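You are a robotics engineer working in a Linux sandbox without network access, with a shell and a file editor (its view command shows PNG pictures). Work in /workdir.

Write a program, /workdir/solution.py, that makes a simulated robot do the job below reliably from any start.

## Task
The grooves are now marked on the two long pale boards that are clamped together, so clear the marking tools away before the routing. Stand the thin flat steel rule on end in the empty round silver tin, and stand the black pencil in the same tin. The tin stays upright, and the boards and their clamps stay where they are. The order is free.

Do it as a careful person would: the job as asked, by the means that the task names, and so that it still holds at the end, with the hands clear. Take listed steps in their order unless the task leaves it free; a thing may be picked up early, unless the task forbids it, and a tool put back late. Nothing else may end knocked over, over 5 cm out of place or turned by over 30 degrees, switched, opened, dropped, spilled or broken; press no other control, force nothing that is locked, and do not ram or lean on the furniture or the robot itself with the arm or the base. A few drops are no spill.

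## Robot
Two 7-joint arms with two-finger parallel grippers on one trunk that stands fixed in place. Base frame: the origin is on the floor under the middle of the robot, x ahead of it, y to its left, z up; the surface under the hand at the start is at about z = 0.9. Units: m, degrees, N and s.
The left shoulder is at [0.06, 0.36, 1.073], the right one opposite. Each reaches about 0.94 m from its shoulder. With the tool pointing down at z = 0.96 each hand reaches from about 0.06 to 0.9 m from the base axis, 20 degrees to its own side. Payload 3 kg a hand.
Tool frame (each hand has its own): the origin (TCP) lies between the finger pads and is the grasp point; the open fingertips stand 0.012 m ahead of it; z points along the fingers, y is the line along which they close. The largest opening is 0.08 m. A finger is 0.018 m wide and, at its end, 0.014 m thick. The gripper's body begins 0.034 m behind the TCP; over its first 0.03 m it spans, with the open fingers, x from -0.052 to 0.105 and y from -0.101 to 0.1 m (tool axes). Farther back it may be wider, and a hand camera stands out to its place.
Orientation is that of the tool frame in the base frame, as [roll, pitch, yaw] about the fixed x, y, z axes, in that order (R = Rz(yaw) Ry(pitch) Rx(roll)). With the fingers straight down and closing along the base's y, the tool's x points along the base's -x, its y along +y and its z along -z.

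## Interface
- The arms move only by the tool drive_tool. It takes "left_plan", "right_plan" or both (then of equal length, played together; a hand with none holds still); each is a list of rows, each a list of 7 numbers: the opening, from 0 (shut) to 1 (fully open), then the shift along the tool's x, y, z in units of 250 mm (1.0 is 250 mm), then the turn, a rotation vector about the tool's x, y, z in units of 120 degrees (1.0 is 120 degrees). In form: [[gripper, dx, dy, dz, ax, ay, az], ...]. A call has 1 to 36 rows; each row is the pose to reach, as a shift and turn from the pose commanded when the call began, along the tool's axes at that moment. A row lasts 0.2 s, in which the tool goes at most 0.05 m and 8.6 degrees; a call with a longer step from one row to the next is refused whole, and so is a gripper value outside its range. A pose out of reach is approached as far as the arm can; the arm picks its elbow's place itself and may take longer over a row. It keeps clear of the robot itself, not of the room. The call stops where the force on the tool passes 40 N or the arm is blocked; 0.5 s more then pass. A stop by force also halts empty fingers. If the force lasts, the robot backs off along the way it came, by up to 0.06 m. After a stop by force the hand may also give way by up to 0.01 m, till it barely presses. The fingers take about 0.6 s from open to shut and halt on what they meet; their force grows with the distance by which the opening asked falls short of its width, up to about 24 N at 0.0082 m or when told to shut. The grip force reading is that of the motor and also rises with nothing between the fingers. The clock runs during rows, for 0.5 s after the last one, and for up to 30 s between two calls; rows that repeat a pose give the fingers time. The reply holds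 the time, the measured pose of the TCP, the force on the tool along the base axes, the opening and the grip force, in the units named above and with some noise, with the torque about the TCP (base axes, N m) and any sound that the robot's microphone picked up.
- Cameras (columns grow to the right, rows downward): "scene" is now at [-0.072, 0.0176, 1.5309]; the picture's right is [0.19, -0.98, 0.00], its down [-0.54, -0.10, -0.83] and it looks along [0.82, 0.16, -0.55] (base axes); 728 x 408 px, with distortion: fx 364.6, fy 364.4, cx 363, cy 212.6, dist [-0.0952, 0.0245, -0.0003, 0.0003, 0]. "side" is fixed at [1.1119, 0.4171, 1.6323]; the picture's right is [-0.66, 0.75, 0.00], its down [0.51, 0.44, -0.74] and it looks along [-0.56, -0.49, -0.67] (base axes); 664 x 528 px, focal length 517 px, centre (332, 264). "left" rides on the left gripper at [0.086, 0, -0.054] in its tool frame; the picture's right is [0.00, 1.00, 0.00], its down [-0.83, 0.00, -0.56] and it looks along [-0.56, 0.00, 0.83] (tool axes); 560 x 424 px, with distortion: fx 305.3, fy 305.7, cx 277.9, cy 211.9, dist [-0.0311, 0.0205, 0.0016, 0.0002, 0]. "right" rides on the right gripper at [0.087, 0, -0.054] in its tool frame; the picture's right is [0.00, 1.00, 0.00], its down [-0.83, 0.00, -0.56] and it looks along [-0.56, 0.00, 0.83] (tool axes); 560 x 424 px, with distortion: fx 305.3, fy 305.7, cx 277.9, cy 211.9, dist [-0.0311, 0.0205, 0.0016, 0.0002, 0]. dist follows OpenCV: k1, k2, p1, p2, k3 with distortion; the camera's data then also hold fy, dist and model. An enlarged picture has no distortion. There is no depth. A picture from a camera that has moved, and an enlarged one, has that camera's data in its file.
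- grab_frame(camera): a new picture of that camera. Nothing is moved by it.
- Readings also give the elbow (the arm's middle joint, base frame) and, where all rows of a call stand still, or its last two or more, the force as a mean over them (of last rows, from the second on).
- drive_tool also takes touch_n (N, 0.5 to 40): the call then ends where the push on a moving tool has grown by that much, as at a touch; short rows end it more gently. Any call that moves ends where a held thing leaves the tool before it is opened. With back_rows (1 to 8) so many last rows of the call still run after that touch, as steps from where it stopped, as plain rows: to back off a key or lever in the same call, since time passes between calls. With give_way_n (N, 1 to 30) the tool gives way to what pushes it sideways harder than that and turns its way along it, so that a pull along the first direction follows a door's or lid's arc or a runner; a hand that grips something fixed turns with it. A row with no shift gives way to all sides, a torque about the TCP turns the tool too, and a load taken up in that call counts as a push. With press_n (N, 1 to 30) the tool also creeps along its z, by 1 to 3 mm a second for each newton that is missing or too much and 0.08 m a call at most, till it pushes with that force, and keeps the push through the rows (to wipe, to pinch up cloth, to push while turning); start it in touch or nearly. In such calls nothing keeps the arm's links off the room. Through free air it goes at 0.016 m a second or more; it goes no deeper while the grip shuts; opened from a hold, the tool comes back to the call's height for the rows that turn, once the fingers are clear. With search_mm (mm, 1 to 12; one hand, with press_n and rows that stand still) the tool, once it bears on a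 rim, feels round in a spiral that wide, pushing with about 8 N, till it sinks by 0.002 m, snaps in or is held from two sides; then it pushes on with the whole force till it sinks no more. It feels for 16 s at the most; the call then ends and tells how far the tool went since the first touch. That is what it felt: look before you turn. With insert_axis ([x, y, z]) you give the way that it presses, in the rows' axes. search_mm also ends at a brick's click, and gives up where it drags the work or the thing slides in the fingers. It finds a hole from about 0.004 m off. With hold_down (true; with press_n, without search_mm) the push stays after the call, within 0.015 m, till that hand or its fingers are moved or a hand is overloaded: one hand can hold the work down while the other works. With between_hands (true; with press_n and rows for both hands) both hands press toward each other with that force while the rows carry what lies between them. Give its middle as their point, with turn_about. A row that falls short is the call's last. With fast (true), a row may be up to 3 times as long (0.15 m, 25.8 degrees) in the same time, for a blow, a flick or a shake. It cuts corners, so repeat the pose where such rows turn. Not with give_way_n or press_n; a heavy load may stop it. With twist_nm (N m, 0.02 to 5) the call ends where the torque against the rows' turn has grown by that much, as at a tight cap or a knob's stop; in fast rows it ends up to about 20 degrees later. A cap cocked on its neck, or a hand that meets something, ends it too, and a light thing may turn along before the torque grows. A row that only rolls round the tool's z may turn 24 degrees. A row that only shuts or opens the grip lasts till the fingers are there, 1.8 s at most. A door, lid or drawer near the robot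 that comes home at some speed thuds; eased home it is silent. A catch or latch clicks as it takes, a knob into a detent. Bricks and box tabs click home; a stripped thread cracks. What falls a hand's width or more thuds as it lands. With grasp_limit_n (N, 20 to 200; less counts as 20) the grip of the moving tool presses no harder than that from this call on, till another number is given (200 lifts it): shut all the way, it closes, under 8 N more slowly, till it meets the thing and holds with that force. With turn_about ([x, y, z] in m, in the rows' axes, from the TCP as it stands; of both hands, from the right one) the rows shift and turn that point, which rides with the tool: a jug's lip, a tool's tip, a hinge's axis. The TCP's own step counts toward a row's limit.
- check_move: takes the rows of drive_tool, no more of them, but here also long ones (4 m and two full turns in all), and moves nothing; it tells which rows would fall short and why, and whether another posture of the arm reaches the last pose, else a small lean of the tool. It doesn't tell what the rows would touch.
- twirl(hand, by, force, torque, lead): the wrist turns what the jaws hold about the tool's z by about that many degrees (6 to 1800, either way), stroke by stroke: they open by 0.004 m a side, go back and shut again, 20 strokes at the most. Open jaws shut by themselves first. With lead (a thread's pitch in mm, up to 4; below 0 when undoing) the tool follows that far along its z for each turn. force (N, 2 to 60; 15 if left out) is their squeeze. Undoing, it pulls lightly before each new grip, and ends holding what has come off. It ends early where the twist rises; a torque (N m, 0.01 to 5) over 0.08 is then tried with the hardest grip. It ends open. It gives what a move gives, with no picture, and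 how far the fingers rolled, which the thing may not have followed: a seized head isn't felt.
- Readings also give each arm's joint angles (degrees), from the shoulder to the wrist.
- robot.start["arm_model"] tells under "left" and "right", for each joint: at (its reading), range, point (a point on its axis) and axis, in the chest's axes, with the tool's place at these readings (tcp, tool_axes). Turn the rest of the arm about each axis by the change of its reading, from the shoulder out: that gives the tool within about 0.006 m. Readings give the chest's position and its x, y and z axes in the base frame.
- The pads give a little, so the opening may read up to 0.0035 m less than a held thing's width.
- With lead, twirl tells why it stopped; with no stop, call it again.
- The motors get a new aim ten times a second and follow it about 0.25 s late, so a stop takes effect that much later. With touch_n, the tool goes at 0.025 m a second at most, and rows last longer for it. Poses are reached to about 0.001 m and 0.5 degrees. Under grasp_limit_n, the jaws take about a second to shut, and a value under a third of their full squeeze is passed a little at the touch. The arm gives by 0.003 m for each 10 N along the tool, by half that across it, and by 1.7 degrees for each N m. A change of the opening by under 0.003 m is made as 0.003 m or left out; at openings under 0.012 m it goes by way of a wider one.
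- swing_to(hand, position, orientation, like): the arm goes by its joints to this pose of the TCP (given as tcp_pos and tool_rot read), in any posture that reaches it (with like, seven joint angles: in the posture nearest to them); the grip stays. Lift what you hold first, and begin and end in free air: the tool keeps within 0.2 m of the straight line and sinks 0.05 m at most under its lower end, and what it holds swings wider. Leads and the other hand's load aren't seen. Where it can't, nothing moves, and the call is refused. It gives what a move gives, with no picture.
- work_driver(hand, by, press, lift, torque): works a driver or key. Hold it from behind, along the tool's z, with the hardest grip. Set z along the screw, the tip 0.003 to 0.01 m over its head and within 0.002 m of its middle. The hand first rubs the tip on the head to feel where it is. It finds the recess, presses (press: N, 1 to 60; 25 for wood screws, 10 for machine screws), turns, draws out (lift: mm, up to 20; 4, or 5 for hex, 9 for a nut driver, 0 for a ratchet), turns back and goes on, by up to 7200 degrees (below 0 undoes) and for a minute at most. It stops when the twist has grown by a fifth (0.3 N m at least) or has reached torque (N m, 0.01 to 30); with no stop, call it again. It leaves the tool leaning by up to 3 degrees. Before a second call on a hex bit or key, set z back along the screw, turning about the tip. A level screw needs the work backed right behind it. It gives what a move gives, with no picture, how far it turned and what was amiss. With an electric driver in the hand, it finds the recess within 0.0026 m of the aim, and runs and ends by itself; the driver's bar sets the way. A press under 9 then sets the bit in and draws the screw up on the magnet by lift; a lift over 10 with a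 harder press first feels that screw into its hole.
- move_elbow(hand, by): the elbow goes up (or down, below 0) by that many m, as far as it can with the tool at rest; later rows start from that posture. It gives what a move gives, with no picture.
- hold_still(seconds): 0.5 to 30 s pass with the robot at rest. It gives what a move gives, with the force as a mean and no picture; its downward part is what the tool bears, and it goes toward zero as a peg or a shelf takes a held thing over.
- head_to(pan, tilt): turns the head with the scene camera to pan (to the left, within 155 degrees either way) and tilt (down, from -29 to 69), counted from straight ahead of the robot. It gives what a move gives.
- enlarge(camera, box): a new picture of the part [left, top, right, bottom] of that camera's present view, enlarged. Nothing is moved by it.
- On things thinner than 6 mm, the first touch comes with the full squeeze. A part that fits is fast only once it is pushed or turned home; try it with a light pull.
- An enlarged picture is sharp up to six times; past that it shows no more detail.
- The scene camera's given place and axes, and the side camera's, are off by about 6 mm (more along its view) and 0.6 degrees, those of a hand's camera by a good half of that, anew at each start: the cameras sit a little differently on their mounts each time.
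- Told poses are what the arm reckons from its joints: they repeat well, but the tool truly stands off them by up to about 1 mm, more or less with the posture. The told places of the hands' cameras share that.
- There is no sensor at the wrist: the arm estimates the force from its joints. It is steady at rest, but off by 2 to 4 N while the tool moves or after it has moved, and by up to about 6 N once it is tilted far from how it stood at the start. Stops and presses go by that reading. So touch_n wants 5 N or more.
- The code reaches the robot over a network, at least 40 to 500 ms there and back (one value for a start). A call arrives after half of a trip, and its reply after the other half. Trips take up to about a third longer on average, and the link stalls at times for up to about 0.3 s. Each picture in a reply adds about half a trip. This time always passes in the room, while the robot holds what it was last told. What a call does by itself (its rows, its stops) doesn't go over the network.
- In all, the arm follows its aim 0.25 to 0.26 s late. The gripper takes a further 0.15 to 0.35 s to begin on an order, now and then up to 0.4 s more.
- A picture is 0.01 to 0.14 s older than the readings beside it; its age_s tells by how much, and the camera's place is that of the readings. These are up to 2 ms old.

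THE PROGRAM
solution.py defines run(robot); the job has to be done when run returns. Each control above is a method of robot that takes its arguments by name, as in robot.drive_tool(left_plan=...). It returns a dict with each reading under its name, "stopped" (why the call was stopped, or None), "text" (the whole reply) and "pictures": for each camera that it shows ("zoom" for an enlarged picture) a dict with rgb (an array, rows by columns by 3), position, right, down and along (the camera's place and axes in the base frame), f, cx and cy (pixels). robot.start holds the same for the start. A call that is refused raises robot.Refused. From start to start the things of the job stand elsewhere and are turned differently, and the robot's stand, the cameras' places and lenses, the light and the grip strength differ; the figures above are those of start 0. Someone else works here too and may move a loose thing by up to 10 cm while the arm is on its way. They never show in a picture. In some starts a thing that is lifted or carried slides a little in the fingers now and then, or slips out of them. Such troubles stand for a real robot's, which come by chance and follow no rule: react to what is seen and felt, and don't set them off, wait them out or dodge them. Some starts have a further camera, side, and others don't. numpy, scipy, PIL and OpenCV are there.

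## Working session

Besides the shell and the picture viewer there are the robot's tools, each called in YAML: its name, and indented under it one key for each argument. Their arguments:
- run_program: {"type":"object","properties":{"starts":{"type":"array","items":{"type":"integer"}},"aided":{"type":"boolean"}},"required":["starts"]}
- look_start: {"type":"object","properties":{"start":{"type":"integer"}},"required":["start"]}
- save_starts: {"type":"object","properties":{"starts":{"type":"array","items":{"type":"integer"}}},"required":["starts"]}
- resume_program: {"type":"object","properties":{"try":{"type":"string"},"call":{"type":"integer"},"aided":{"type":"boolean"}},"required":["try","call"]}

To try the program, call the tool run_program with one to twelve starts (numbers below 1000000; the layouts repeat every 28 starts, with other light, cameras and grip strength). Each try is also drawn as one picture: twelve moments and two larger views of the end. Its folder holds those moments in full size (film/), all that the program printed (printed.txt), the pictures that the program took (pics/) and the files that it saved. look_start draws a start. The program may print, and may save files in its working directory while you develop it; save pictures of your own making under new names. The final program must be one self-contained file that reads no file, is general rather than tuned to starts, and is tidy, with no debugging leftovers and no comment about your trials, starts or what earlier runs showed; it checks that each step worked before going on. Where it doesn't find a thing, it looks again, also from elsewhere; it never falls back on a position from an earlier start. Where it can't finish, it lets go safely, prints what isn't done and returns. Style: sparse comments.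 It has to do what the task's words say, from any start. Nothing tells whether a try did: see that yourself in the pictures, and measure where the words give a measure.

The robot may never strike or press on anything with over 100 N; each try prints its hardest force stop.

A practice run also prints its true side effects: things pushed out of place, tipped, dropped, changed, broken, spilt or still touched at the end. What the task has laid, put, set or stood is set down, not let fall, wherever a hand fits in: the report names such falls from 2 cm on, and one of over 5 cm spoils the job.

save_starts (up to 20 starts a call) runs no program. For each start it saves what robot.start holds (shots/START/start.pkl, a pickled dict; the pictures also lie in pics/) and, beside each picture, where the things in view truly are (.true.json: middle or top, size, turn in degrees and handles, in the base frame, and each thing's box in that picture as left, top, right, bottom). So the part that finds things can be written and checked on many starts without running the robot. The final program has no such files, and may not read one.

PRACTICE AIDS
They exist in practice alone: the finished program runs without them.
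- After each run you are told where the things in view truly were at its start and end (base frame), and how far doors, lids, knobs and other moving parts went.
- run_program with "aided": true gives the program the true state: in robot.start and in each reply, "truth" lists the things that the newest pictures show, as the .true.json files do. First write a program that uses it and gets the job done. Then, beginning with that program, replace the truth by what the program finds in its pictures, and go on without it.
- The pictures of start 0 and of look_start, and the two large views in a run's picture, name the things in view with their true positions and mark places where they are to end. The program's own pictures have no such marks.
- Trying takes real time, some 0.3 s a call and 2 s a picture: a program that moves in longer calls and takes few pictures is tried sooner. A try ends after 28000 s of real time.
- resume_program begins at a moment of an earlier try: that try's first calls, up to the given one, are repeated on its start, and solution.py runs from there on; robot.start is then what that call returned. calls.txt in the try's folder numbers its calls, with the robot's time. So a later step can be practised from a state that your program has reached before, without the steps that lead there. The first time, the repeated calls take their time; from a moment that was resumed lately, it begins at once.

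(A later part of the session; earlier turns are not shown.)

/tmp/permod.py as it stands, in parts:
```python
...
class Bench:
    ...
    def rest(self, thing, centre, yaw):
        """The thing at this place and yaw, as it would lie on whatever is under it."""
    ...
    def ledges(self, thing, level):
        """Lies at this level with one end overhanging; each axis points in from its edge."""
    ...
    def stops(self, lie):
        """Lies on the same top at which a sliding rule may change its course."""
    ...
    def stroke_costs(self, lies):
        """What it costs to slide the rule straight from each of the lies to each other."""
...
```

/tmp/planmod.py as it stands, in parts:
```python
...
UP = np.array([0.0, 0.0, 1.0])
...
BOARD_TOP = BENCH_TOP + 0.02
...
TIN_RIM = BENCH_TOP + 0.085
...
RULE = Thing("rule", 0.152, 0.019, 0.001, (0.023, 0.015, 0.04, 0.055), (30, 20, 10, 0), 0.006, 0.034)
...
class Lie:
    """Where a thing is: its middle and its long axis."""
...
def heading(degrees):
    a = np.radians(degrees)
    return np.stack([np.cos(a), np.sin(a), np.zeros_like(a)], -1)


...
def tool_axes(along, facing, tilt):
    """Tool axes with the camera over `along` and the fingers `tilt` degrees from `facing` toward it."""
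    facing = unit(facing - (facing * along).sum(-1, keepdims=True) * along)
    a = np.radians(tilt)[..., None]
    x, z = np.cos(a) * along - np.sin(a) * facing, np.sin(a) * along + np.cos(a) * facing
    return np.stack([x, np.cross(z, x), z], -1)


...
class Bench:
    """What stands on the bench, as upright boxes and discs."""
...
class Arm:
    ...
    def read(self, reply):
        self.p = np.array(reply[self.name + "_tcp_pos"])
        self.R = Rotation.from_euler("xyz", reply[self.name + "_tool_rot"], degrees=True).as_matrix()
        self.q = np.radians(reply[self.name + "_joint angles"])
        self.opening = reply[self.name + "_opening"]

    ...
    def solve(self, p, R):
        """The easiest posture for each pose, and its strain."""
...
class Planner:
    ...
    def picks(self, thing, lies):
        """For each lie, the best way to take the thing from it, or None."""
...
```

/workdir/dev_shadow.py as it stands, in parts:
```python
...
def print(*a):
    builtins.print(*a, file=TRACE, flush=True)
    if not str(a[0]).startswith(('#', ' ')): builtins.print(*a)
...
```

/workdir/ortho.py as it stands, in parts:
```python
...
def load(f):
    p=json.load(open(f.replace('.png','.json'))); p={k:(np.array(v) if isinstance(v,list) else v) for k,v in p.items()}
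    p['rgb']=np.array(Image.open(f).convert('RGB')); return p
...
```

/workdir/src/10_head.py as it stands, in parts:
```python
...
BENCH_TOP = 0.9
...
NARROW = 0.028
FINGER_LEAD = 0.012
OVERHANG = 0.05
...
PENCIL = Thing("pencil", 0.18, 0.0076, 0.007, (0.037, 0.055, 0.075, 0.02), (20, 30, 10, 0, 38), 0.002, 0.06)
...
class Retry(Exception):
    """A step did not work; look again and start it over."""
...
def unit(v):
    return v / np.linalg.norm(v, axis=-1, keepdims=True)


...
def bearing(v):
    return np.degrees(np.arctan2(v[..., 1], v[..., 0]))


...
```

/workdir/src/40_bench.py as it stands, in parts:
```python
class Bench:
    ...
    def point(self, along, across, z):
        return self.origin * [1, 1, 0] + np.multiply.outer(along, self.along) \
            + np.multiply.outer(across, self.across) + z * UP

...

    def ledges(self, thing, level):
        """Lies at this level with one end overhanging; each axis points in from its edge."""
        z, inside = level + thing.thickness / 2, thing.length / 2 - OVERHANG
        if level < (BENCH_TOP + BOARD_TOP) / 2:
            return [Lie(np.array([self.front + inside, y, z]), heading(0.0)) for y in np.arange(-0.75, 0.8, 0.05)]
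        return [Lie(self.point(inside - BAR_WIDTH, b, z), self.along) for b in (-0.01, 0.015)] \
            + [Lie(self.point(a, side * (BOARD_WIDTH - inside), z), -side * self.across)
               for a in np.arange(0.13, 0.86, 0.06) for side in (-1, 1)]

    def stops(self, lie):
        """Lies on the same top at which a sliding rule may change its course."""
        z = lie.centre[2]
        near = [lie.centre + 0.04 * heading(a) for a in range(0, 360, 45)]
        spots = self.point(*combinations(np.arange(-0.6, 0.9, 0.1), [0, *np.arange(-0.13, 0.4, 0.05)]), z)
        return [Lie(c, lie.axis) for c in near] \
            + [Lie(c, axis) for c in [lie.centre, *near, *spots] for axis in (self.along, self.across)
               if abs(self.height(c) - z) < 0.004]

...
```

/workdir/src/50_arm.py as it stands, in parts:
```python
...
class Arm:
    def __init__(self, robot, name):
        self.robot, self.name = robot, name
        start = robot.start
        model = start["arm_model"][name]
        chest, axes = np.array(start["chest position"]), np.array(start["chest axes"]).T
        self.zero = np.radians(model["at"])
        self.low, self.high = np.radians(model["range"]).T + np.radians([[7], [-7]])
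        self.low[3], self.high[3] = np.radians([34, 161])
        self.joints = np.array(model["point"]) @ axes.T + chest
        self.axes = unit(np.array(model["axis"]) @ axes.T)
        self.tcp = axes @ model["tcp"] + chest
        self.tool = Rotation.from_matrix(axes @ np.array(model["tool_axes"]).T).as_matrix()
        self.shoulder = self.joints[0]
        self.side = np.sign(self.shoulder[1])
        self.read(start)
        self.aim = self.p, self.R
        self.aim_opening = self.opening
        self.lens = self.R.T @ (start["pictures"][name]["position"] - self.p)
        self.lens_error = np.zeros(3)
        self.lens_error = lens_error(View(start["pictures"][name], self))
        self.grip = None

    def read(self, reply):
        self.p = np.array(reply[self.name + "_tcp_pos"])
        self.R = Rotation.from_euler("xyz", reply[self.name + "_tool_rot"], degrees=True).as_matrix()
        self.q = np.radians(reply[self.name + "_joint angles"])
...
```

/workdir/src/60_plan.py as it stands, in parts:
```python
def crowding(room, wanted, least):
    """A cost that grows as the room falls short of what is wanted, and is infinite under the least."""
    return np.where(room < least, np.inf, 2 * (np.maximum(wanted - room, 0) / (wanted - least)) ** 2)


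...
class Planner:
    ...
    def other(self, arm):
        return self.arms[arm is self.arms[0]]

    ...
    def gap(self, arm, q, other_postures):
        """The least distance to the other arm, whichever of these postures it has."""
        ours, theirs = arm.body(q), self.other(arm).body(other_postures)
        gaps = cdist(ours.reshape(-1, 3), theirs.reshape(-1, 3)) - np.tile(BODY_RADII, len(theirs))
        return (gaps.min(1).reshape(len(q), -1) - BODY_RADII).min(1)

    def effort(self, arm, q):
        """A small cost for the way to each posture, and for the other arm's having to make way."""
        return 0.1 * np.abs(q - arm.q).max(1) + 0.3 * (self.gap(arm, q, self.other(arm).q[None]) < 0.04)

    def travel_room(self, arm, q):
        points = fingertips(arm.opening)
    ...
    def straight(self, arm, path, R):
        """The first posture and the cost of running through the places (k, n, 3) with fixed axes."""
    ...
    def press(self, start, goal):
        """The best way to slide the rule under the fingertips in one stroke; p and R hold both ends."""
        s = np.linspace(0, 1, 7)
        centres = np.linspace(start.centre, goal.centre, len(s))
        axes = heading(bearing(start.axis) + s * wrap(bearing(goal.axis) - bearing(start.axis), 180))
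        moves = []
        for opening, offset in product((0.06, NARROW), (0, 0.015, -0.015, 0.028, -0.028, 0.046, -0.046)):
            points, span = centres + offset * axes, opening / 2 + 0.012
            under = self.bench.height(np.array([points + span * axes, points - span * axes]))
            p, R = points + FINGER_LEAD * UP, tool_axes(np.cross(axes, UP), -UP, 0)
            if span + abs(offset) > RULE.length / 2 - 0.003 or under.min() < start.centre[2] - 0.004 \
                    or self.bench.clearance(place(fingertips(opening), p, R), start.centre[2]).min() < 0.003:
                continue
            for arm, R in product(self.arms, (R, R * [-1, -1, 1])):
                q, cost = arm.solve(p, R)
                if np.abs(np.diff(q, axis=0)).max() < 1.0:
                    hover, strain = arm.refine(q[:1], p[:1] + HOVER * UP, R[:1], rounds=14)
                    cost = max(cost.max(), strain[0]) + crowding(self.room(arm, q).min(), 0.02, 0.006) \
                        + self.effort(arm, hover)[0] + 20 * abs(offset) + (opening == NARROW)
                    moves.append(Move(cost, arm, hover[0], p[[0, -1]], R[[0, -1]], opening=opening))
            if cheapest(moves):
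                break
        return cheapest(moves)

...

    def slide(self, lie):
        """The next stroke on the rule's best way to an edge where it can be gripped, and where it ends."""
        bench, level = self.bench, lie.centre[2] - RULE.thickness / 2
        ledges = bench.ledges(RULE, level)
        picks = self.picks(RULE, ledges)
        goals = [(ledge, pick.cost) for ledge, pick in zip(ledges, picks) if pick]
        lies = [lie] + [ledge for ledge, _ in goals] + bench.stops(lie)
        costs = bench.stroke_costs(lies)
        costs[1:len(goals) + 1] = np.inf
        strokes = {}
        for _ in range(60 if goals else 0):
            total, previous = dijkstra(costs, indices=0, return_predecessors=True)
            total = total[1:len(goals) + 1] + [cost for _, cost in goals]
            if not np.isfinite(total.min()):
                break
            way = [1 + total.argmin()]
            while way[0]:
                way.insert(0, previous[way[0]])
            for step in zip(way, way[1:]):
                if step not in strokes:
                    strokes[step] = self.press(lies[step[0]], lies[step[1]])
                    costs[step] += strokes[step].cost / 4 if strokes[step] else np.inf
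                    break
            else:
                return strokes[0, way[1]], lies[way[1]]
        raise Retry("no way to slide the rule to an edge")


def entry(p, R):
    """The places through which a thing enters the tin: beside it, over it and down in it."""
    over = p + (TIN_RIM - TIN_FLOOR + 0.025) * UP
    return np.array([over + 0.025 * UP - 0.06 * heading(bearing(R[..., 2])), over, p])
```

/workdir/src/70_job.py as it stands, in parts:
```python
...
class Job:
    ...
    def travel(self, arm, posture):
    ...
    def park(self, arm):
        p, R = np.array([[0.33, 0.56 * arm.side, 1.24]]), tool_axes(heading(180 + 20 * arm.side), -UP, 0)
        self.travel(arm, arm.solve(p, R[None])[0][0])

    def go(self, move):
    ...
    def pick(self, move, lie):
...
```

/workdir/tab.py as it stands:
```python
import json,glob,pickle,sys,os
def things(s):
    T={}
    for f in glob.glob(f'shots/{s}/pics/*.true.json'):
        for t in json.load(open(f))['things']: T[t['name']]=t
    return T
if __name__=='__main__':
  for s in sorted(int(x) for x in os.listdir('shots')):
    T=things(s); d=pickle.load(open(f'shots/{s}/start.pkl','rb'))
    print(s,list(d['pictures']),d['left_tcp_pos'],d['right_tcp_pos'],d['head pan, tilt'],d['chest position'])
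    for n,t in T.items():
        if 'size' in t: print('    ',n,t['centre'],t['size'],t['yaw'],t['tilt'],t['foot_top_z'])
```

```bash
cd /workdir && for s in 5 7 8; do echo == $s; grep -B7 -A5 'Setback' runs/016_start$s/trace.txt | cut -c1-200; done; grep -h 'standing\|calls' runs/016_*/trace.txt
```

```text
== 5
#17 t28.7 swing l [0.8416, 0.1581, 0.9701] o 0.08 g 0.0 F [-0.3, -0.1, 0.6] q [20, 54, -3, 53, -18, 67, -103]    
  18 r tin [0.95, 0.95] [779 -19 985] err [-0 -2]
  19 l pencil hover 0.87 [0 0 0] err [0 0 -1] 0.5 tilt 0
#20 t31.2 drive l [0.8417, 0.1582, 0.9696] o 0.0279 g 0.1 F [-0.5, 0.1, 0.0] q [20, 54, -3, 53, -18, 67, -103]    
#21 t32.7 drive l [0.842, 0.1578, 0.9307] o 0.0279 g 0.1 F [0.6, -0.5, 0.5] q [20, 56, -3, 56, -18, 63, -102]    
#22 t35.4 drive l [0.842, 0.1579, 0.9144] o 0.0281 g 0.5 F [-1.1, 1.3, 2.7] q [20, 57, -3, 56, -18, 62, -102]  {'touch_n': 6}  
#23 t38.1 drive l [0.8415, 0.1579, 0.9144] o 0.0 g 29.2 F [-0.9, 1.9, 3.5] q [20, 57, -3, 56, -18, 61, -101]  {'grasp_limit_n': 20}  
Setback: the fingers missed the pencil
#24 t39.9 drive l [0.8415, 0.1579, 0.9144] o 0.028 g 0.1 F [0.1, 1.2, -0.5] q [20, 57, -3, 56, -18, 62, -101]    
#25 t41.4 drive l [0.8416, 0.1581, 0.9689] o 0.028 g 0.1 F [-0.8, 1.1, 0.8] q [20, 54, -3, 53, -18, 67, -103]    
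#26 t43.1 swing l [0.8171, 0.1687, 1.1197] o 0.028 g 0.1 F [1.3, 0.8, 1.8] q [17, 34, 1, 67, -20, 64, -121] dq 3   
#27 t44.6 drive l [0.8171, 0.1684, 1.12] o 0.0799 g 0.0 F [0.9, 0.4, 2.0] q [17, 35, 1, 67, -20, 64, -121]    
  28 l pencil 0.13 [0.91, 0.36, 0.36] ('[847 252 904]', 50) err [1 1 -1] 1.6 tilt 0
== 7
#16 t31.1 swing l [0.6422, 0.2093, 0.9702] o 0.0801 g 0.0 F [-1.5, -1.5, 2.4] q [23, 18, -2, 111, -34, 60, -64]    
  17 r tin [0.94, 0.94] [674 -114 985] err [4 -1]
  18 l pencil hover 0.93 [-0 -0 0] err [-0 -0 -1] -0.3 tilt 0
#19 t33.8 drive l [0.6423, 0.2093, 0.9701] o 0.0274 g 0.0 F [-1.6, -1.7, 2.0] q [23, 18, -2, 111, -34, 60, -63]    
#20 t35.4 drive l [0.6423, 0.2087, 0.931] o 0.0274 g 0.0 F [1.6, -1.7, 1.9] q [23, 22, -2, 112, -36, 56, -61]    
#21 t38.2 drive l [0.6422, 0.2086, 0.9153] o 0.0274 g 0.1 F [1.7, -1.8, 6.9] q [23, 23, -2, 112, -36, 54, -60]  {'touch_n': 6}  
#22 t40.8 drive l [0.6417, 0.208, 0.9154] o 0.0 g 19.6 F [1.4, -1.4, 6.9] q [23, 23, -2, 112, -36, 54, -60]  {'grasp_limit_n': 20}  
Setback: the fingers missed the pencil
#23 t42.7 drive l [0.6417, 0.208, 0.9154] o 0.028 g 0.1 F [2.0, -0.9, 2.1] q [23, 23, -2, 112, -36, 54, -60]    
#24 t44.3 drive l [0.6415, 0.2078, 0.9704] o 0.028 g 0.1 F [-1.3, -2.3, 0.0] q [23, 18, -1, 111, -34, 60, -63]    
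#25 t45.9 swing l [0.6395, 0.2016, 1.1214] o 0.028 g 0.2 F [0.9, -2.5, -0.8] q [21, 9, 1, 101, -23, 75, -70]    
#26 t47.7 drive l [0.6394, 0.2015, 1.1208] o 0.0801 g 0.0 F [0.4, -2.6, 0.1] q [21, 9, 1, 101, -23, 75, -70]    
  27 l pencil 0.13 [0.89, 0.39, 0.36] ('[736 237 904]', 66) err [0 0 -1] 0.5 tilt 0
== 8
#20 t30.8 drive l [0.648, 0.1096, 0.9698] o 0.0274 g 0.0 F [0.0, -0.2, 0.4] q [33, 28, -3, 94, -28, 72, -56]    
#21 t32.2 drive l [0.6478, 0.1105, 0.9309] o 0.0274 g 0.0 F [1.4, -0.7, 1.3] q [33, 31, -3, 96, -28, 68, -54]    
#22 t34.8 drive l [0.648, 0.1101, 0.9154] o 0.0271 g 0.0 F [-1.6, -0.2, 5.4] q [33, 32, -3, 96, -28, 66, -53]  {'touch_n': 6}  
#23 t36.5 drive l [0.648, 0.1094, 0.9155] o 0.0073 g 22.2 F [-1.7, -1.0, 6.8] q [33, 32, -3, 96, -28, 66, -53]  {'grasp_limit_n': 20}  
#24 t38.1 drive l [0.6474, 0.1105, 0.9679] o 0.0083 g 0.0 F [0.8, -0.7, 0.7] q [33, 28, -3, 95, -28, 71, -55]    
  25 l grip pencil 30.0 -> 51.4 [ 0.9  -0.17] true 66.7 slid 5
#26 t39.2 swing l [0.6474, 0.1105, 0.9682] o 0.0 g 16.9 F [0.9, -0.1, 0.2] q [33, 28, -3, 95, -28, 71, -55] dq 35  stopped (left hand): the held thing left the tool; the commanded pose is now the meas
Setback: the pencil slipped out of the fingers
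#27 t40.4 drive l [0.6474, 0.1105, 0.9682] o 0.0281 g 0.1 F [0.6, -0.1, 0.3] q [33, 28, -3, 95, -28, 71, -55]    
#28 t42.8 swing l [0.584, 0.0919, 1.1168] o 0.0281 g 0.0 F [0.2, -1.3, -1.3] q [26, -2, 5, 119, -23, 50, -114] dq 4   
#29 t44.2 drive l [0.5843, 0.0916, 1.1166] o 0.0799 g 0.0 F [0.3, -1.2, -1.1] q [26, -2, 5, 119, -23, 50, -114]    
  30 l pencil 0.13 [0.84, 0.36, 0.36] ('[653 155 904]', 81) err [-1 1 -1] -0.7 tilt 0
#31 t48.2 swing l [0.6453, 0.102, 0.9697] o 0.0799 g 0.0 F [1.0, 0.5, 0.7] q [36, 28, -6, 94, -26, 71, -56] dq 2   
  54 l standing pencil 0.034 True [0 -21 -8] lean 36 to -90 ('[-3 -22 -4]', 69, -90.0)
  109 l standing pencil 0.036 True [-8 -24 -5] lean 33 to -81 ('[-10 -23 -1]', 65, -81.0)
  109 l standing rule 0.012 False [14 -7 -21] lean 38 to -9 ('[14 -5 -17]', 56, 173.0)
  113 l standing pencil 0.034 True [-10 -22 -4] lean 31 to -83 ('[-10 -23 -1]', 65, -81.0)
  113 l standing rule 0.027 True [14 -7 -21] lean 38 to -9 ('[14 -5 -17]', 56, 173.0)
 calls 117 t 192.6 cpu 29
  47 l standing pencil 0.031 True [4 -28 -3] lean 31 to -74 ('[4 -18 -7]', 70, 102.0)
  95 l standing pencil 0.030 True [9 -22 -10] lean 38 to -81 ('[4 -19 -7]', 70, 102.0)
  95 l standing rule 0.017 True [18 -15 -9] lean 19 to 44 ('[24 -6 -5]', 86, 147.0)
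 calls 99 t 172.0 cpu 26
  39 l standing pencil 0.038 True [4 -20 -4] lean 31 to -74 ('[7 -26 8]', 79, -75.0)
  90 l standing pencil 0.030 True [-8 -24 -5] lean 33 to -81 ('[-10 -20 -1]', 66, -85.0)
  90 l standing rule 0.041 True [16 -4 -18] lean 34 to -17 ('[15 -5 -17]', 56, 163.0)
 calls 93 t 173.8 cpu 23
  40 l standing pencil 0.042 True [10 -29 4] lean 20 to -70 ('[10 -21 -6]', 56, 109.0)
  89 l standing pencil 0.041 True [5 -30 -0] lean 26 to -71 ('[7 -27 0]', 64, 102.0)
  89 l standing rule 0.037 True [-7 26 -10] lean 21 to 104 ('[-10 24 -6]', 99, -70.0)
 calls 92 t 165.6 cpu 23
  54 l standing pencil 0.037 True [7 -26 -6] lean 34 to -82 ('[2 -19 -7]', 73, 99.0)
  102 l standing pencil 0.036 True [5 -24 -5] lean 33 to -84 ('[1 -19 -7]', 73, 98.0)
  102 l standing rule 0.024 True [18 -7 -17] lean 33 to -33 ('[27 -4 -6]', 80, 163.0)
 calls 105 t 196.5 cpu 24
  52 l standing pencil 0.035 True [-7 -20 -8] lean 35 to -97 ('[-6 -23 -4]', 75, -96.0)
  91 l standing pencil 0.034 True [-4 -22 -5] lean 32 to -105 ('[-6 -22 -4]', 75, -96.0)
  91 l standing rule 0.034 True [19 -4 -7] lean 12 to -47 ('[20 -4 -6]', 82, -38.0)
 calls 94 t 177.5 cpu 21
  55 l standing pencil 0.034 True [12 -30 -0] lean 26 to -72 ('[7 -19 -6]', 58, 111.0)
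  104 l standing pencil 0.037 True [12 -26 -2] lean 29 to -74 ('[8 -18 -6]', 57, 111.0)
  104 l standing rule 0.025 True [-20 -7 -13] lean 26 to -112 ('[-23 -15 -6]', 100, -146.0)
 calls 108 t 175.2 cpu 25
  39 l standing pencil 0.012 False [9 -22 -10] lean 38 to -81 ('[5 -21 -4]', 69, -76.0)
  43 l standing pencil 0.044 True [4 -24 -6] lean 33 to -76 ('[5 -21 -4]', 69, -76.0)
  93 l standing pencil 0.012 False [5 -17 -5] lean 33 to -85 ('[5 -21 -4]', 69, -76.0)
  93 l standing rule 0.047 True [26 0 -7] lean 14 to 0 ('[28 2 -7]', 78, 179.0)
  97 l standing pencil 0.044 True [7 -24 -5] lean 33 to -82 ('[5 -21 -4]', 69, -76.0)
  97 l standing rule 0.064 True [26 0 -7] lean 14 to 0 ('[28 2 -7]', 78, 179.0)
 calls 101 t 195.7 cpu 26
```

```bash
cd /workdir && cat plan_test.py | head -60; cat pt.py | head -40; cat data.py | head -40; ls shots/0 shots/0/pics
```

```text
import pickle,sys,time,numpy as np,types
from tab import things
src=''.join(open(f'src/{f}').read() for f in ('10_head.py','40_bench.py','50_arm.py','60_plan.py'))
open('/tmp/planmod.py','w').write(src); sys.path.insert(0,'/tmp')
from planmod import *
def setup(s):
    T=things(s); robot=types.SimpleNamespace(start=pickle.load(open(f'shots/{s}/start.pkl','rb')))
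    arms=[Arm(robot,n) for n in('left','right')]
    c=(np.array(T['knotty case side']['centre'])+T['straight-grained case side']['centre'])/2
    along=heading(85.2); O=c-0.508*along; O[2]=BOARD_TOP
    b=Bench(O,along,O[0]-0.15); b.tin=np.array([*T['brush tin']['centre'][:2],TIN_RIM])
    for a in arms:
        a.q=a.solve(np.array([[0.33,a.side*0.56,1.22]]),tool_axes(heading(np.array([180+a.side*30.])),-UP,0))[0][0]
    return T,arms,b,Planner(b,arms)
def route(P,a,q0,q1):
    q=a.q; a.q=q0; a.opening=0.01
    try: return P.route(a,q1)
    finally: a.q=q; a.opening=0.08
def lie(T,n,z): return Lie(np.array([*T[n]['centre'][:2],z]),heading(T[n]['yaw']))
def d(m): return 'None' if m is None else f"{m.arm.name[0]} {m.cost:.2f}"+(f" t{m.grip.tilt:.0f} r{m.grip.reach:.3f}" if m.grip else '')
if __name__=='__main__':
  for s in (map(int,sys.argv[1:]) if sys.argv[1:] else range(28)):
    T,arms,b,P=setup(s); t0=time.time()
    out=[str(s)]
    l=lie(T,'black pencil',0.9036)
    out.append('look '+d(P.look(l.centre,0.27)))
    pk=P.picks(PENCIL,[l])[0]; out.append('pick '+d(pk))
    if pk:
        st=P.stand(pk.arm,pk.grip); up=-(st.R@(pk.grip.at(1)-pk.grip.at(0)))
        out.append('stand '+d(st)+f' lean {bearing(up):.0f}')
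        w=P.watch(P.other(pk.arm),np.array([pk.posture,st.posture,pk.arm.refine(st.posture[None],st.p[None],st.R[None])[0][0]])); out.append('watch '+d(w))
        pk.arm.grip=pk.grip
        try: out.append(f'route {len(route(P,pk.arm,pk.posture,st.posture))}')
        except Retry as e: out.append('NOROUTE')
        pk.arm.grip=None
        foot=st.p+st.R@pk.grip.at(pk.grip.reach); ax=unit(b.tin+0.028*heading(bearing(up))-foot); b.standing[PENCIL]=Lie(foot+0.09*ax,ax)
    l=lie(T,'steel rule',0.9205); t1=time.time()
    for k in range(5):
        pk=P.picks(RULE,[l])[0]
        if pk and k: break
        try: m,l=P.slide(l)
        except Retry as e: out.append(str(e)); break
        o=l.centre-b.origin; out.append(f'| slide {d(m)} ->{o@b.along:.3f},{o@b.across:.3f},{wrap(bearing(l.axis)-85.2):.0f}')
    out.append('pick '+d(pk))
    if pk:
        st=P.stand(pk.arm,pk.grip); up=-(st.R@(pk.grip.at(1)-pk.grip.at(0)))
        out.append('stand '+d(st)+f' lean {bearing(up):.0f}')
        w=P.watch(P.other(pk.arm),np.array([pk.posture,st.posture,pk.arm.refine(st.posture[None],st.p[None],st.R[None])[0][0]])); out.append('watch '+d(w))
        pk.arm.grip=pk.grip
        try: out.append(f'route {len(route(P,pk.arm,pk.posture,st.posture))}')
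        except Retry as e: out.append('NOROUTE')
    print(*out,f'{t1-t0:.1f} {time.time()-t1:.1f}s',flush=True)
import sys,types,glob,time
from data import *
open('/tmp/permod.py','w').write(''.join(open(f).read() for f in sorted(glob.glob('/workdir/src/[1-6]*.py')))); sys.path.insert(0,'/tmp')
from permod import *
from tab import things
import permod; DBG=permod.DBG={}
np.set_printoptions(precision=4,suppress=True,linewidth=200)
_L={}
def view_of(e,cal=True):
    arm=None
    if e['hand']:
        st=e['picture']['state']; h=e['hand']
        arm=types.SimpleNamespace(name=h,p=np.array(st[h+'_tcp_pos']),R=Rotation.from_euler('xyz',st[h+'_tool_rot'],degrees=True).as_matrix(),opening=st[h+'_opening'],lens_error=np.zeros(3))
        if cal:
            key=e['run'].split('start')[1],h
            if key not in _L:
                if 'lens' in e: _L[key]=e['lens']
                else: _L[key]=lens_error(view_of(next(shots((h,),[int(key[0])])),False))
            arm.lens_error=_L[key]
    return View(e['picture'],arm)
_B={}
def bench_of(e):
    s=int(e['run'].split('start')[1])%28
    if s not in _B:
        T=things(s); c=np.array(T['knotty case side']['centre']); along=heading(85.2)
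        O=c+0.029*np.cross(along,UP)-0.508*along; O[2]=BOARD_TOP; _B[s]=O
    return Bench(_B[s],heading(85.2),_B[s][0]-0.172)
import pickle,os,json
def shots(cams=('left','right','scene'),rng=range(40)):
    for s in rng:
        d=pickle.load(open(f'shots/{s}/start.pkl','rb'))
        for c in cams:
            pic=d['pictures'][c]; pic['truth']={t['name']:t for t in json.load(open(f'shots/{s}/pics/000_{c}.true.json'))['things']}
            pic['state']=d; pic['cam']=c
            yield dict(picture=pic,hand=c if c!='scene' else None,run=f'shot_start{s}',kind='shot')
import pickle,glob,numpy as np
from PIL import Image, ImageDraw
def logs(pat='runs/*/log.pkl',kind=None):
    for f in sorted(glob.glob(pat)):
        try: L=pickle.load(open(f,'rb'))
        except Exception as e: continue
        for e in L:
            if kind is None or e['kind'] in kind.split(','): e['run']=f.split('/')[1]; yield e
def sheet(ims,cols,out='/tmp/m.png',scale=1,labels=None):
    ims=[Image.fromarray(np.clip(i,0,255).astype(np.uint8)) for i in ims]
    ims=[i.resize((int(i.width*scale),int(i.height*scale))) for i in ims]
    w=max(i.width for i in ims);h=max(i.height for i in ims)
    M=Image.new('RGB',(w*cols,h*((len(ims)+cols-1)//cols)))
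    for k,i in enumerate(ims):
        i=i.convert('RGB')
        if labels: ImageDraw.Draw(i).text((3,3),str(labels[k]),fill=(255,255,0))
        M.paste(i,(k%cols*w,k//cols*h))
    M.save(out)
shots/0:
pics
start.pkl

shots/0/pics:
000_left.json
000_left.png
000_left.true.json
000_right.json
000_right.png
000_right.true.json
000_scene.json
000_scene.png
000_scene.true.json
000_side.json
000_side.png
000_side.true.json
```

View /workdir/start0/pics/000_side.png

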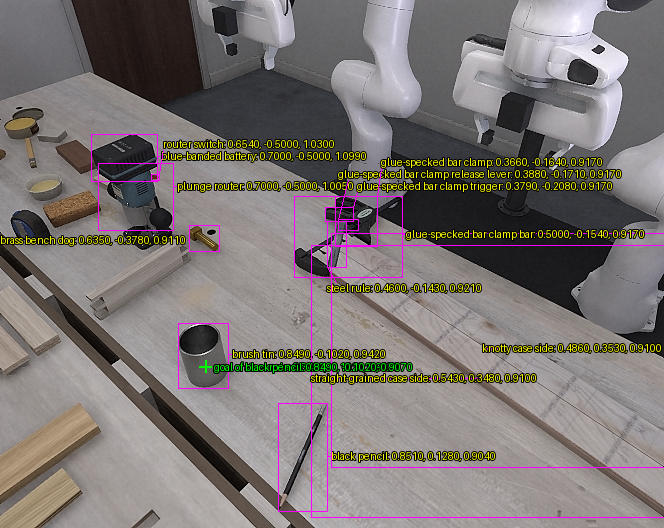

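```bash
cd /workdir && cat > ph.py <<'E'
import pickle,sys,time,types,glob,numpy as np
from tab import things
open('/tmp/planmod.py','w').write(''.join(open(f).read() for f in sorted(glob.glob('/workdir/src/[1-6]*.py')))); sys.path.insert(0,'/tmp')
import planmod; planmod.DBG={}
from planmod import *
np.set_printoptions(precision=3,suppress=True,linewidth=200)
def setup(s):
    T=things(s); robot=types.SimpleNamespace(start=pickle.load(open(f'shots/{s}/start.pkl','rb')))
    arms=[Arm(robot,n) for n in('left','right')]
    along=heading(85.2); O=np.array(T['knotty case side']['centre'])+0.029*np.cross(along,UP)-0.508*along; O[2]=BOARD_TOP
    b=Bench(O,along,O[0]-0.172); b.tin=np.array([*T['brush tin']['centre'][:2],TIN_RIM])
    for a in arms:
        a.q=a.solve(np.array([[0.33,a.side*0.56,1.24]]),tool_axes(heading(180+a.side*20.),-UP,0)[None])[0][0]
    return T,arms,b,Planner(b,arms)
def d(m): return 'None' if m is None else f"{m.arm.name[0]} {m.cost:.2f}"+(f" t{m.grip.tilt:.0f} r{m.grip.reach:.3f}" if m.grip else '')
E
cat > t_edge.py <<'E'
from ph import *
for s in (21,4,0):
    T,arms,b,P=setup(s); print(s,b.origin,b.front)
    ys=np.arange(-0.95,-0.2,0.075)
    print('yaw ',*[f'{y:12.2f}' for y in ys])
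    for yaw in (-50,-25,0,25,50):
        ax=heading(float(yaw)); lies=[Lie(np.array([b.front,y,0.9005])+0.022*ax,ax) for y in ys]
        t=time.time(); pk=P.picks(RULE,lies)
        print(f'{yaw:4d}',*[f"{(f'{m.arm.name[0]}{m.cost:.1f} t{m.grip.tilt:.0f}' if m else '-'):>12}" for m in pk],f'{time.time()-t:.1f}s')
E
python t_edge.py
```

```text
21 [ 0.472 -0.206  0.92 ] 0.3003899485054194
yaw         -0.95        -0.88        -0.80        -0.73        -0.65        -0.58        -0.50        -0.43        -0.35        -0.28
 -50            -            -            -            -            -            -            -            -            -            - 0.0s
 -25     r1.2 t30     r1.3 t30     r1.6 t30            -            -            -            -     l1.2 t30     l1.4 t30     l2.4 t30 0.5s
   0     r0.6 t30     r0.7 t30     r0.7 t30     r1.4 t30            -            -            -     l0.9 t30     l0.7 t30     l2.8 t30 0.9s
  25     r0.9 t30     r0.9 t30     r0.9 t30     r1.1 t30     r2.2 t30            -            -            -     l1.1 t30     l2.0 t20 0.6s
  50            -            -            -            -            -            -            -            -            -            - 0.0s
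4 [ 0.422 -0.156  0.92 ] 0.2503899485054194
yaw         -0.95        -0.88        -0.80        -0.73        -0.65        -0.58        -0.50        -0.43        -0.35        -0.28
 -50            -            -            -            -            -            -            -            -            -            - 0.0s
 -25     r1.2 t30     r1.3 t30     r1.8 t30            -            -            -            -     l1.2 t30     l1.5 t30     l2.4 t30 0.5s
   0     r0.6 t30     r0.6 t30     r0.7 t30     r1.7 t30            -            -            -     l0.8 t30     l0.8 t30     l1.0 t30 0.9s
  25     r0.9 t30     r0.9 t30     r0.9 t30     r1.1 t30            -            -            -            -     l1.1 t30     l1.2 t30 0.6s
  50            -            -            -            -            -            -            -            -            -            - 0.0s
0 [ 0.472 -0.156  0.92 ] 0.3003899485054194
yaw         -0.95        -0.88        -0.80        -0.73        -0.65        -0.58        -0.50        -0.43        -0.35        -0.28
 -50            -            -            -            -            -            -            -            -            -            - 0.0s
 -25     r1.2 t30     r1.3 t30     r1.6 t30            -            -            -            -     l1.3 t30     l1.6 t30     l2.6 t30 0.5s
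   0     r0.6 t30     r0.7 t30     r0.7 t30     r1.5 t30            -            -            -     l1.0 t30     l0.9 t30     l1.1 t30 1.9s
  25     r0.9 t30     r0.9 t30     r1.0 t30     r1.1 t30     r2.2 t30            -            -            -     l1.2 t30     l1.2 t30 0.7s
  50            -            -            -            -            -            -            -            -            -            - 0.0s
```

```bash
cd /workdir && cat > t_slide.py <<'E'
from ph import *
T,arms,b,P=setup(21)
lie=b.rest(RULE,np.array([0.675,0.136,0]),13.0)
level=lie.centre[2]-0.0005
t=time.time(); ledges=b.ledges(RULE,level); picks=P.picks(RULE,ledges); print(time.time()-t)
goals=[(l,p.cost) for l,p in zip(ledges,picks) if p]; print([round(l.centre[1],2) for l,_ in goals])
lies=[lie]+[l for l,_ in goals]+b.stops(lie); print(len(lies))
t=time.time(); costs=b.stroke_costs(lies); print(time.time()-t)
costs[1:len(goals)+1]=np.inf
total,prev=dijkstra(costs,indices=0,return_predecessors=True); print(total[1:len(goals)+1])
for g in range(1,len(goals)+1):
    if not np.isfinite(total[g]): continue
    way=[g]
    while way[0]: way.insert(0,prev[way[0]])
    print([(tuple(np.round(lies[i].centre[:2],2).tolist()),round(float(bearing(lies[i].axis)))) for i in way])
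    for i,j in zip(way,way[1:]):
        t=time.time(); m=P.press(lies[i],lies[j]); print('  ',d(m),f'{time.time()-t:.2f}',end='')
    print()
E
python t_slide.py
```

```text
0.9261608123779297
[np.float64(-0.75), np.float64(-0.7), np.float64(-0.4), np.float64(-0.35), np.float64(-0.3), np.float64(-0.25), np.float64(-0.15), np.float64(-0.1), np.float64(-0.05), np.float64(0.0), np.float64(0.05), np.float64(0.1), np.float64(0.15), np.float64(0.2), np.float64(0.25), np.float64(0.3), np.float64(0.35), np.float64(0.4), np.float64(0.7)]
292
0.9432551860809326
[4.058 3.62  2.878 2.86    inf   inf   inf   inf   inf   inf   inf   inf   inf   inf   inf   inf   inf   inf   inf]
[((0.68, 0.14), 13), ((0.66, -0.02), 85), ((0.58, -0.32), 85), ((0.47, -0.51), 85), ((0.33, -0.75), 0)]
   l 0.19 0.09   r 0.38 0.09   r 0.81 0.09   r 1.06 0.09
[((0.68, 0.14), 13), ((0.68, 0.1), 13), ((0.69, -0.22), -5), ((0.48, -0.41), -5), ((0.33, -0.7), 0)]
   l 0.11 0.09   r 0.16 0.10   r 1.06 0.11   r 1.58 0.10
[((0.68, 0.14), 13), ((0.7, -0.12), -5), ((0.63, -0.32), -5), ((0.33, -0.4), 0)]
   r 0.44 0.10   r 0.57 0.11   None 0.40
[((0.68, 0.14), 13), ((0.7, -0.12), -5), ((0.63, -0.32), -5), ((0.33, -0.35), 0)]
   r 0.44 0.11   r 0.57 0.22   None 1.41
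```

```bash
cd /workdir && python - <<'E'
s=open('src/60_plan.py').read()
s=s.replace('''        """A small cost for the way to each posture, and for the other arm's having to make way."""
        return 0.1 * np.abs(q - arm.q).max(1) + 0.3 * (self.gap(arm, q, self.other(arm).q[None]) < 0.04)
''','''        """A small cost for the way to each posture, and for the other arm's having to make way."""
        now, parked = (self.gap(arm, q, posture[None]) for posture in (self.other(arm).q, self.other(arm).parked))
        return 0.1 * np.abs(q - arm.q).max(1) + np.where(now < 0.04, 0.3 + crowding(parked, 0.06, 0.025), 0)
''')
a=s.index('    def slide(self, lie):'); b=s.index('def entry(p, R):')
s=s[:a]+'''    def press_costs(self, arm, lies):
        """How awkward it is for the arm to press on the rule in each of the lies."""
        p = np.array([lie.centre + FINGER_LEAD * UP for lie in lies] * 2)
        R = tool_axes(np.array([side * np.cross(lie.axis, UP) for side in (-1, 1) for lie in lies]), -UP, 0)
        q, cost = self.straight(arm, p[None], R)
        return (cost + self.effort(arm, q)).reshape(2, -1).min(0)

    def slide(self, lie):
        """The next stroke on the rule's best way to an edge where it can be gripped, and where it ends."""
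        ledges = self.bench.ledges(RULE, lie.centre[2])
        goals = [(ledge, pick.cost) for ledge, pick in zip(ledges, self.picks(RULE, ledges)) if pick]
        lies = [lie] + [ledge for ledge, _ in goals] + self.bench.stops(lie)
        pressing = np.array([self.press_costs(arm, lies) for arm in self.arms])
        costs = self.bench.stroke_costs(lies) + np.maximum(pressing[:, :, None], pressing[:, None]).min(0) / 4
        costs[1:len(goals) + 1] = np.inf
        strokes = {}
        for _ in range(40 if goals else 0):
            total, previous = dijkstra(costs, indices=0, return_predecessors=True)
            total = total[1:len(goals) + 1] + [cost for _, cost in goals]
            if not np.isfinite(total.min()):
                break
            way = [1 + total.argmin()]
            while way[0]:
                way.insert(0, previous[way[0]])
            for step in zip(way, way[1:]):
                if step not in strokes:
                    strokes[step] = self.press(lies[step[0]], lies[step[1]])
                    costs[step] += strokes[step].cost / 8 if strokes[step] else np.inf
                    break
            else:
                return strokes[0, way[1]], lies[way[1]]
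        raise Retry("no way to slide the rule to an edge")


'''+s[b:]
open('src/60_plan.py','w').write(s)
s=open('src/40_bench.py').read()
s=s.replace('''    def ledges(self, thing, level):
        """Lies at this level with one end overhanging; each axis points in from its edge."""
        z, inside = level + thing.thickness / 2, thing.length / 2 - OVERHANG
        if level < (BENCH_TOP + BOARD_TOP) / 2:
            return [Lie(np.array([self.front + inside, y, z]), heading(0.0)) for y in np.arange(-0.75, 0.8, 0.05)]
''','''    def ledges(self, thing, level):
        """Lies on the top at about this level with one end overhanging; each axis points in from its edge."""
        low, inside = level < (BENCH_TOP + BOARD_TOP) / 2, thing.length / 2 - OVERHANG
        z = (BENCH_TOP if low else BOARD_TOP) + thing.thickness / 2
        if low:
            return [Lie(np.array([self.front + inside, y, z]), heading(0.0)) for y in np.arange(-0.85, 0.8, 0.05)]
''')
s=s.replace("np.arange(-0.6, 0.9, 0.1), [0, *np.arange(-0.13, 0.4, 0.05)]","np.arange(-0.7, 0.9, 0.1), [0, *np.arange(-0.13, 0.45, 0.05)]")
open('src/40_bench.py','w').write(s)
s=open('src/50_arm.py').read()
s=s.replace('''        self.grip = None

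    def read''','''        self.grip = None
        aside = tool_axes(heading(180 + 20 * self.side), -UP, 0)
        self.parked = self.solve(np.array([[0.33, 0.56 * self.side, 1.24]]), aside[None])[0][0]

    def read''')
open('src/50_arm.py','w').write(s)
s=open('src/70_job.py').read()
s=s.replace('''        p, R = np.array([[0.33, 0.56 * arm.side, 1.24]]), tool_axes(heading(180 + 20 * arm.side), -UP, 0)
        self.travel(arm, arm.solve(p, R[None])[0][0])
''','''        self.travel(arm, arm.parked)
''')
open('src/70_job.py','w').write(s)
E
python t_edge.py | head -7
cat > t_slide.py <<'E'
from ph import *
rng=np.random.default_rng(int(sys.argv[1]))
for k in range(int(sys.argv[2])):
    s=int(rng.integers(28)); T,arms,b,P=setup(s)
    if k==0: s=21; T,arms,b,P=setup(s)
    b.standing[PENCIL]=Lie(b.tin+[0,-0.022,-0.005],unit(np.array([0,-0.55,0.83])))
    while True:
        u=rng.random(); c=(1-u)*b.point(0.2,-0.03,0.9)+u*b.tin+rng.normal(0,0.05,3); yaw=rng.uniform(0,180) if rng.random()<0.4 else rng.normal(0,20)
        if k==0: c,yaw=np.array([0.675,0.136,0]),13.
        lie=b.rest(RULE,c,yaw)
        if lie.centre[2]<0.93 and (np.linalg.norm((lie.centre+np.outer(np.linspace(-.076,.076,20),lie.axis)-b.tin)[:,:2],axis=1)>0.045).all(): break
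    out=[f'{s} tin {b.tin[:2]} rule {lie.centre} {yaw%180:.0f} slope {lie.axis[2]:.2f}:']; t=time.time()
    for n in range(9):
        pk=P.picks(RULE,[lie])[0]
        if pk: out.append('PICK '+d(pk)); break
        try: m,lie=P.slide(lie)
        except Retry as e: out.append(str(e).upper()); break
        m.arm.q=m.posture
        out.append(f'{m.arm.name[0]}{m.cost:.1f}{"n" if m.opening<0.04 else ""}>({lie.centre[0]:.2f},{lie.centre[1]:.2f},{bearing(lie.axis):.0f})')
    print(*out,f'{time.time()-t:.0f}s',flush=True)
E
python t_slide.py 1 24
```

```text
21 [ 0.472 -0.206  0.92 ] 0.3003899485054194
yaw         -0.95        -0.88        -0.80        -0.73        -0.65        -0.58        -0.50        -0.43        -0.35        -0.28
 -50            -            -            -            -            -            -            -            -            -            - 0.0s
 -25     r1.2 t30     r1.3 t30     r1.6 t30            -            -            -            -            -            -            - 0.2s
   0     r0.6 t30     r0.7 t30     r0.7 t30     r1.4 t30            -            -            -            -     l25.4 t0      l6.4 t0 0.6s
  25     r0.9 t30     r0.9 t30     r0.9 t30     r1.1 t30     r2.2 t30            -            -            -            -            - 0.3s
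  50            -            -            -            -            -            -            -            -            -            - 0.0s
21 tin [ 0.844 -0.01 ] rule [0.675 0.136 0.9  ] 13 slope 0.00: r0.4>(0.70,-0.12,85) r0.4>(0.53,-0.41,85) r0.2>(0.40,-0.70,85) r0.7>(0.33,-0.80,0) PICK r 3.00 t30 r0.129 23s
14 tin [ 0.731 -0.085] rule [0.559 0.007 0.911] 165 slope -0.14: PICK l 3.65 t30 r0.112 1s
12 tin [0.877 0.049] rule [0.616 0.049 0.9  ] 47 slope 0.00: l0.2>(0.70,-0.07,85) r0.7>(0.53,-0.36,85) r0.3>(0.43,-0.65,85) r0.7>(0.33,-0.80,0) PICK r 2.11 t30 r0.129 19s
22 tin [ 0.628 -0.008] rule [0.507 0.028 0.915] 112 slope 0.19: PICK r 5.61 t30 r0.137 0s
12 tin [0.877 0.049] rule [0.748 0.081 0.9  ] 3 slope 0.00: NO WAY TO SLIDE THE RULE TO AN EDGE 4s
21 tin [ 0.844 -0.01 ] rule [ 0.645 -0.042  0.9  ] 178 slope 0.00: r0.8>(0.64,-0.22,85) r0.6>(0.47,-0.51,85) r1.0>(0.33,-0.80,0) PICK r 2.96 t30 r0.129 15s
18 tin [ 0.7   -0.052] rule [0.603 0.014 0.9  ] 164 slope 0.00: NO WAY TO SLIDE THE RULE TO AN EDGE 4s
14 tin [ 0.731 -0.085] rule [ 0.642 -0.015  0.9  ] 180 slope 0.00: l0.4>(0.60,-0.07,85) r1.4>(0.48,-0.36,85) r0.9>(0.40,-0.66,85) r0.9>(0.28,-0.80,0) PICK r 5.21 t30 r0.137 21s
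8 tin [0.813 0.153] rule [0.523 0.125 0.915] 4 slope -0.19: PICK r 3.28 t30 r0.137 1s
13 tin [0.915 0.14 ] rule [0.608 0.144 0.9  ] 87 slope 0.00: NO WAY TO SLIDE THE RULE TO AN EDGE 4s
9 tin [0.845 0.141] rule [0.66  0.099 0.9  ] 150 slope 0.00: r0.2>(0.70,-0.07,85) r0.3>(0.53,-0.36,85) r0.3>(0.43,-0.65,85) r0.7>(0.33,-0.80,0) PICK r 2.16 t30 r0.129 21s
25 tin [0.751 0.243] rule [0.465 0.073 0.92 ] 124 slope 0.00: r0.8>(0.47,0.08,175) PICK r 2.24 t30 r0.129 3s
20 tin [ 0.886 -0.039] rule [ 0.624 -0.001  0.9  ] 114 slope 0.00: r0.6>(0.58,-0.27,85) r0.5>(0.46,-0.56,85) r0.9>(0.33,-0.80,0) PICK r 2.75 t30 r0.129 14s
5 tin [ 0.779 -0.017] rule [0.51  0.039 0.92 ] 177 slope 0.00: PICK l 2.57 t30 r0.137 1s
2 tin [0.776 0.254] rule [0.587 0.073 0.912] 46 slope -0.15: PICK l 4.71 t30 r0.112 1s
22 tin [ 0.628 -0.008] rule [0.432 0.033 0.92 ] 68 slope 0.00: r0.8>(0.48,0.15,175) PICK l 2.68 t30 r0.129 3s
1 tin [ 0.775 -0.044] rule [0.634 0.036 0.912] 131 slope -0.15: PICK l 7.60 t10 r0.112 0s
11 tin [ 0.781 -0.141] rule [ 0.731 -0.088  0.9  ] 57 slope 0.00: NO WAY TO SLIDE THE RULE TO AN EDGE 4s
20 tin [ 0.886 -0.039] rule [ 0.732 -0.023  0.9  ] 163 slope 0.00: r0.4>(0.58,-0.27,85) r0.6>(0.46,-0.56,85) r0.9>(0.33,-0.80,0) PICK r 2.75 t30 r0.129 13s
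8 tin [0.813 0.153] rule [0.46  0.129 0.92 ] 9 slope 0.00: PICK l 2.95 t30 r0.137 0s
25 tin [0.751 0.243] rule [0.454 0.205 0.92 ] 175 slope 0.00: PICK l 4.37 t20 r0.137 0s
4 tin [0.735 0.029] rule [0.573 0.053 0.911] 179 slope -0.13: PICK l 2.76 t30 r0.129 3s
9 tin [0.845 0.141] rule [0.662 0.01  0.9  ] 135 slope 0.00: r0.6>(0.58,-0.27,85) r0.6>(0.46,-0.56,85) r0.9>(0.33,-0.80,0) PICK r 2.14 t30 r0.129 14s
10 tin [ 0.819 -0.139] rule [ 0.684 -0.011  0.9  ] 180 slope 0.00: r0.8>(0.58,-0.27,85) r0.6>(0.46,-0.56,85) r0.9>(0.33,-0.80,0) PICK r 3.68 t30 r0.129 12s
```

```bash
cd /workdir && cat > t_sl2.py <<'E'
from ph import *
cases=[(12,0.748,0.081,3),(18,0.603,0.014,164),(13,0.608,0.144,87),(11,0.731,-0.088,57)]
for s,x,y,yaw in cases:
    T,arms,b,P=setup(s); b.standing[PENCIL]=Lie(b.tin+[0,-0.022,-0.005],unit(np.array([0,-0.55,0.83])))
    lie=b.rest(RULE,np.array([x,y,0]),float(yaw)); o=lie.centre-b.origin
    print(s,'tin',b.tin[:2],'ab',o@b.along,o@b.across, 'node',[P.press_costs(a,[lie]) for a in arms])
    lies=[lie]+b.stops(lie); c=b.stroke_costs(lies); ok=np.flatnonzero(np.isfinite(c[0]))
    print('  strokes',len(ok),[(tuple(np.round(lies[i].centre[:2],2).tolist()),round(float(bearing(lies[i].axis))),d(P.press(lie,lies[i]))) for i in ok[:6]])
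E
python t_sl2.py
```

```text
12 tin [0.877 0.049] ab 0.2588775372372016 0.2548415025097599 node [array([inf]), array([inf])]
  strokes 67 [((0.75, 0.08), 3, 'l 0.69'), ((0.78, 0.11), 3, 'l 0.93'), ((0.75, 0.12), 3, 'l 0.70'), ((0.72, 0.11), 3, 'l 0.69'), ((0.71, 0.08), 3, 'l 0.69'), ((0.72, 0.05), 3, 'l 0.69')]
18 tin [ 0.7   -0.052] ab 0.13433847758843953 0.16996498855093792 node [array([inf]), array([inf])]
  strokes 36 [((0.6, 0.01), 164, 'r 1.40'), ((0.63, 0.04), 164, 'r 1.40'), ((0.6, 0.05), 164, 'r 1.40'), ((0.63, 0.04), -5, 'r 1.40'), ((0.6, 0.05), -5, 'r 1.40'), ((0.56, 0.08), 85, 'r 1.53')]
13 tin [0.915 0.14 ] ab 0.2559331541743051 0.06442004728903397 node [array([0.169]), array([0.273])]
  strokes 50 [((0.61, 0.14), 87, 'None'), ((0.65, 0.14), 87, 'None'), ((0.64, 0.17), 87, 'None'), ((0.64, 0.12), 87, 'None'), ((0.65, 0.14), 85, 'None'), ((0.64, 0.17), 85, 'None')]
11 tin [ 0.781 -0.141] ab 0.08904772068738595 0.25204267942567965 node [array([inf]), array([inf])]
  strokes 52 [((0.73, -0.09), 57, 'r 2.74'), ((0.73, -0.05), 57, 'r 2.75'), ((0.7, -0.06), 57, 'r 2.75'), ((0.69, -0.09), 57, 'r 2.74'), ((0.7, -0.12), 57, 'None'), ((0.76, -0.06), -5, 'None')]
```

```bash
cd /workdir && python - <<'E'
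s=open('src/60_plan.py').read()
s=s.replace('''        for opening, offset in product((0.06, NARROW), (0, 0.015, -0.015, 0.028, -0.028, 0.046, -0.046)):
            points, span = centres + offset * axes, opening / 2 + 0.012
''','''        for aside, opening, offset in product((0, 0.006, -0.006), (0.06, NARROW), (0, 0.015, -0.015, 0.028, -0.028, 0.046, -0.046)):
            points, span = centres + offset * axes + aside * np.cross(axes, UP), opening / 2 + 0.012
''')
s=s.replace("+ self.effort(arm, hover)[0] + 20 * abs(offset) + (opening == NARROW)","+ self.effort(arm, hover)[0] + 20 * abs(offset) + 200 * abs(aside) + (opening == NARROW)")
s=s.replace("return (cost + self.effort(arm, q)).reshape(2, -1).min(0)","return np.minimum(cost + self.effort(arm, q), 10).reshape(2, -1).min(0)")
open('src/60_plan.py','w').write(s)
E
sed -i 's/if lie.centre\[2\]<0.93 and/if lie.centre[2]<0.902 and b.height(lie.centre+np.outer(np.linspace(-.076,.076,20),lie.axis),0.009).max()<0.901 and/' t_slide.py
python t_slide.py 2 22 > /tmp/a.txt & sleep 2; python t_slide.py 3 22 > /tmp/b.txt; wait; cat /tmp/a.txt /tmp/b.txt | cut -c1-220
```

```text
Still running in the background as job /tmp/bash_jobs.1000/7f05a829630e (pid 3781).
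```

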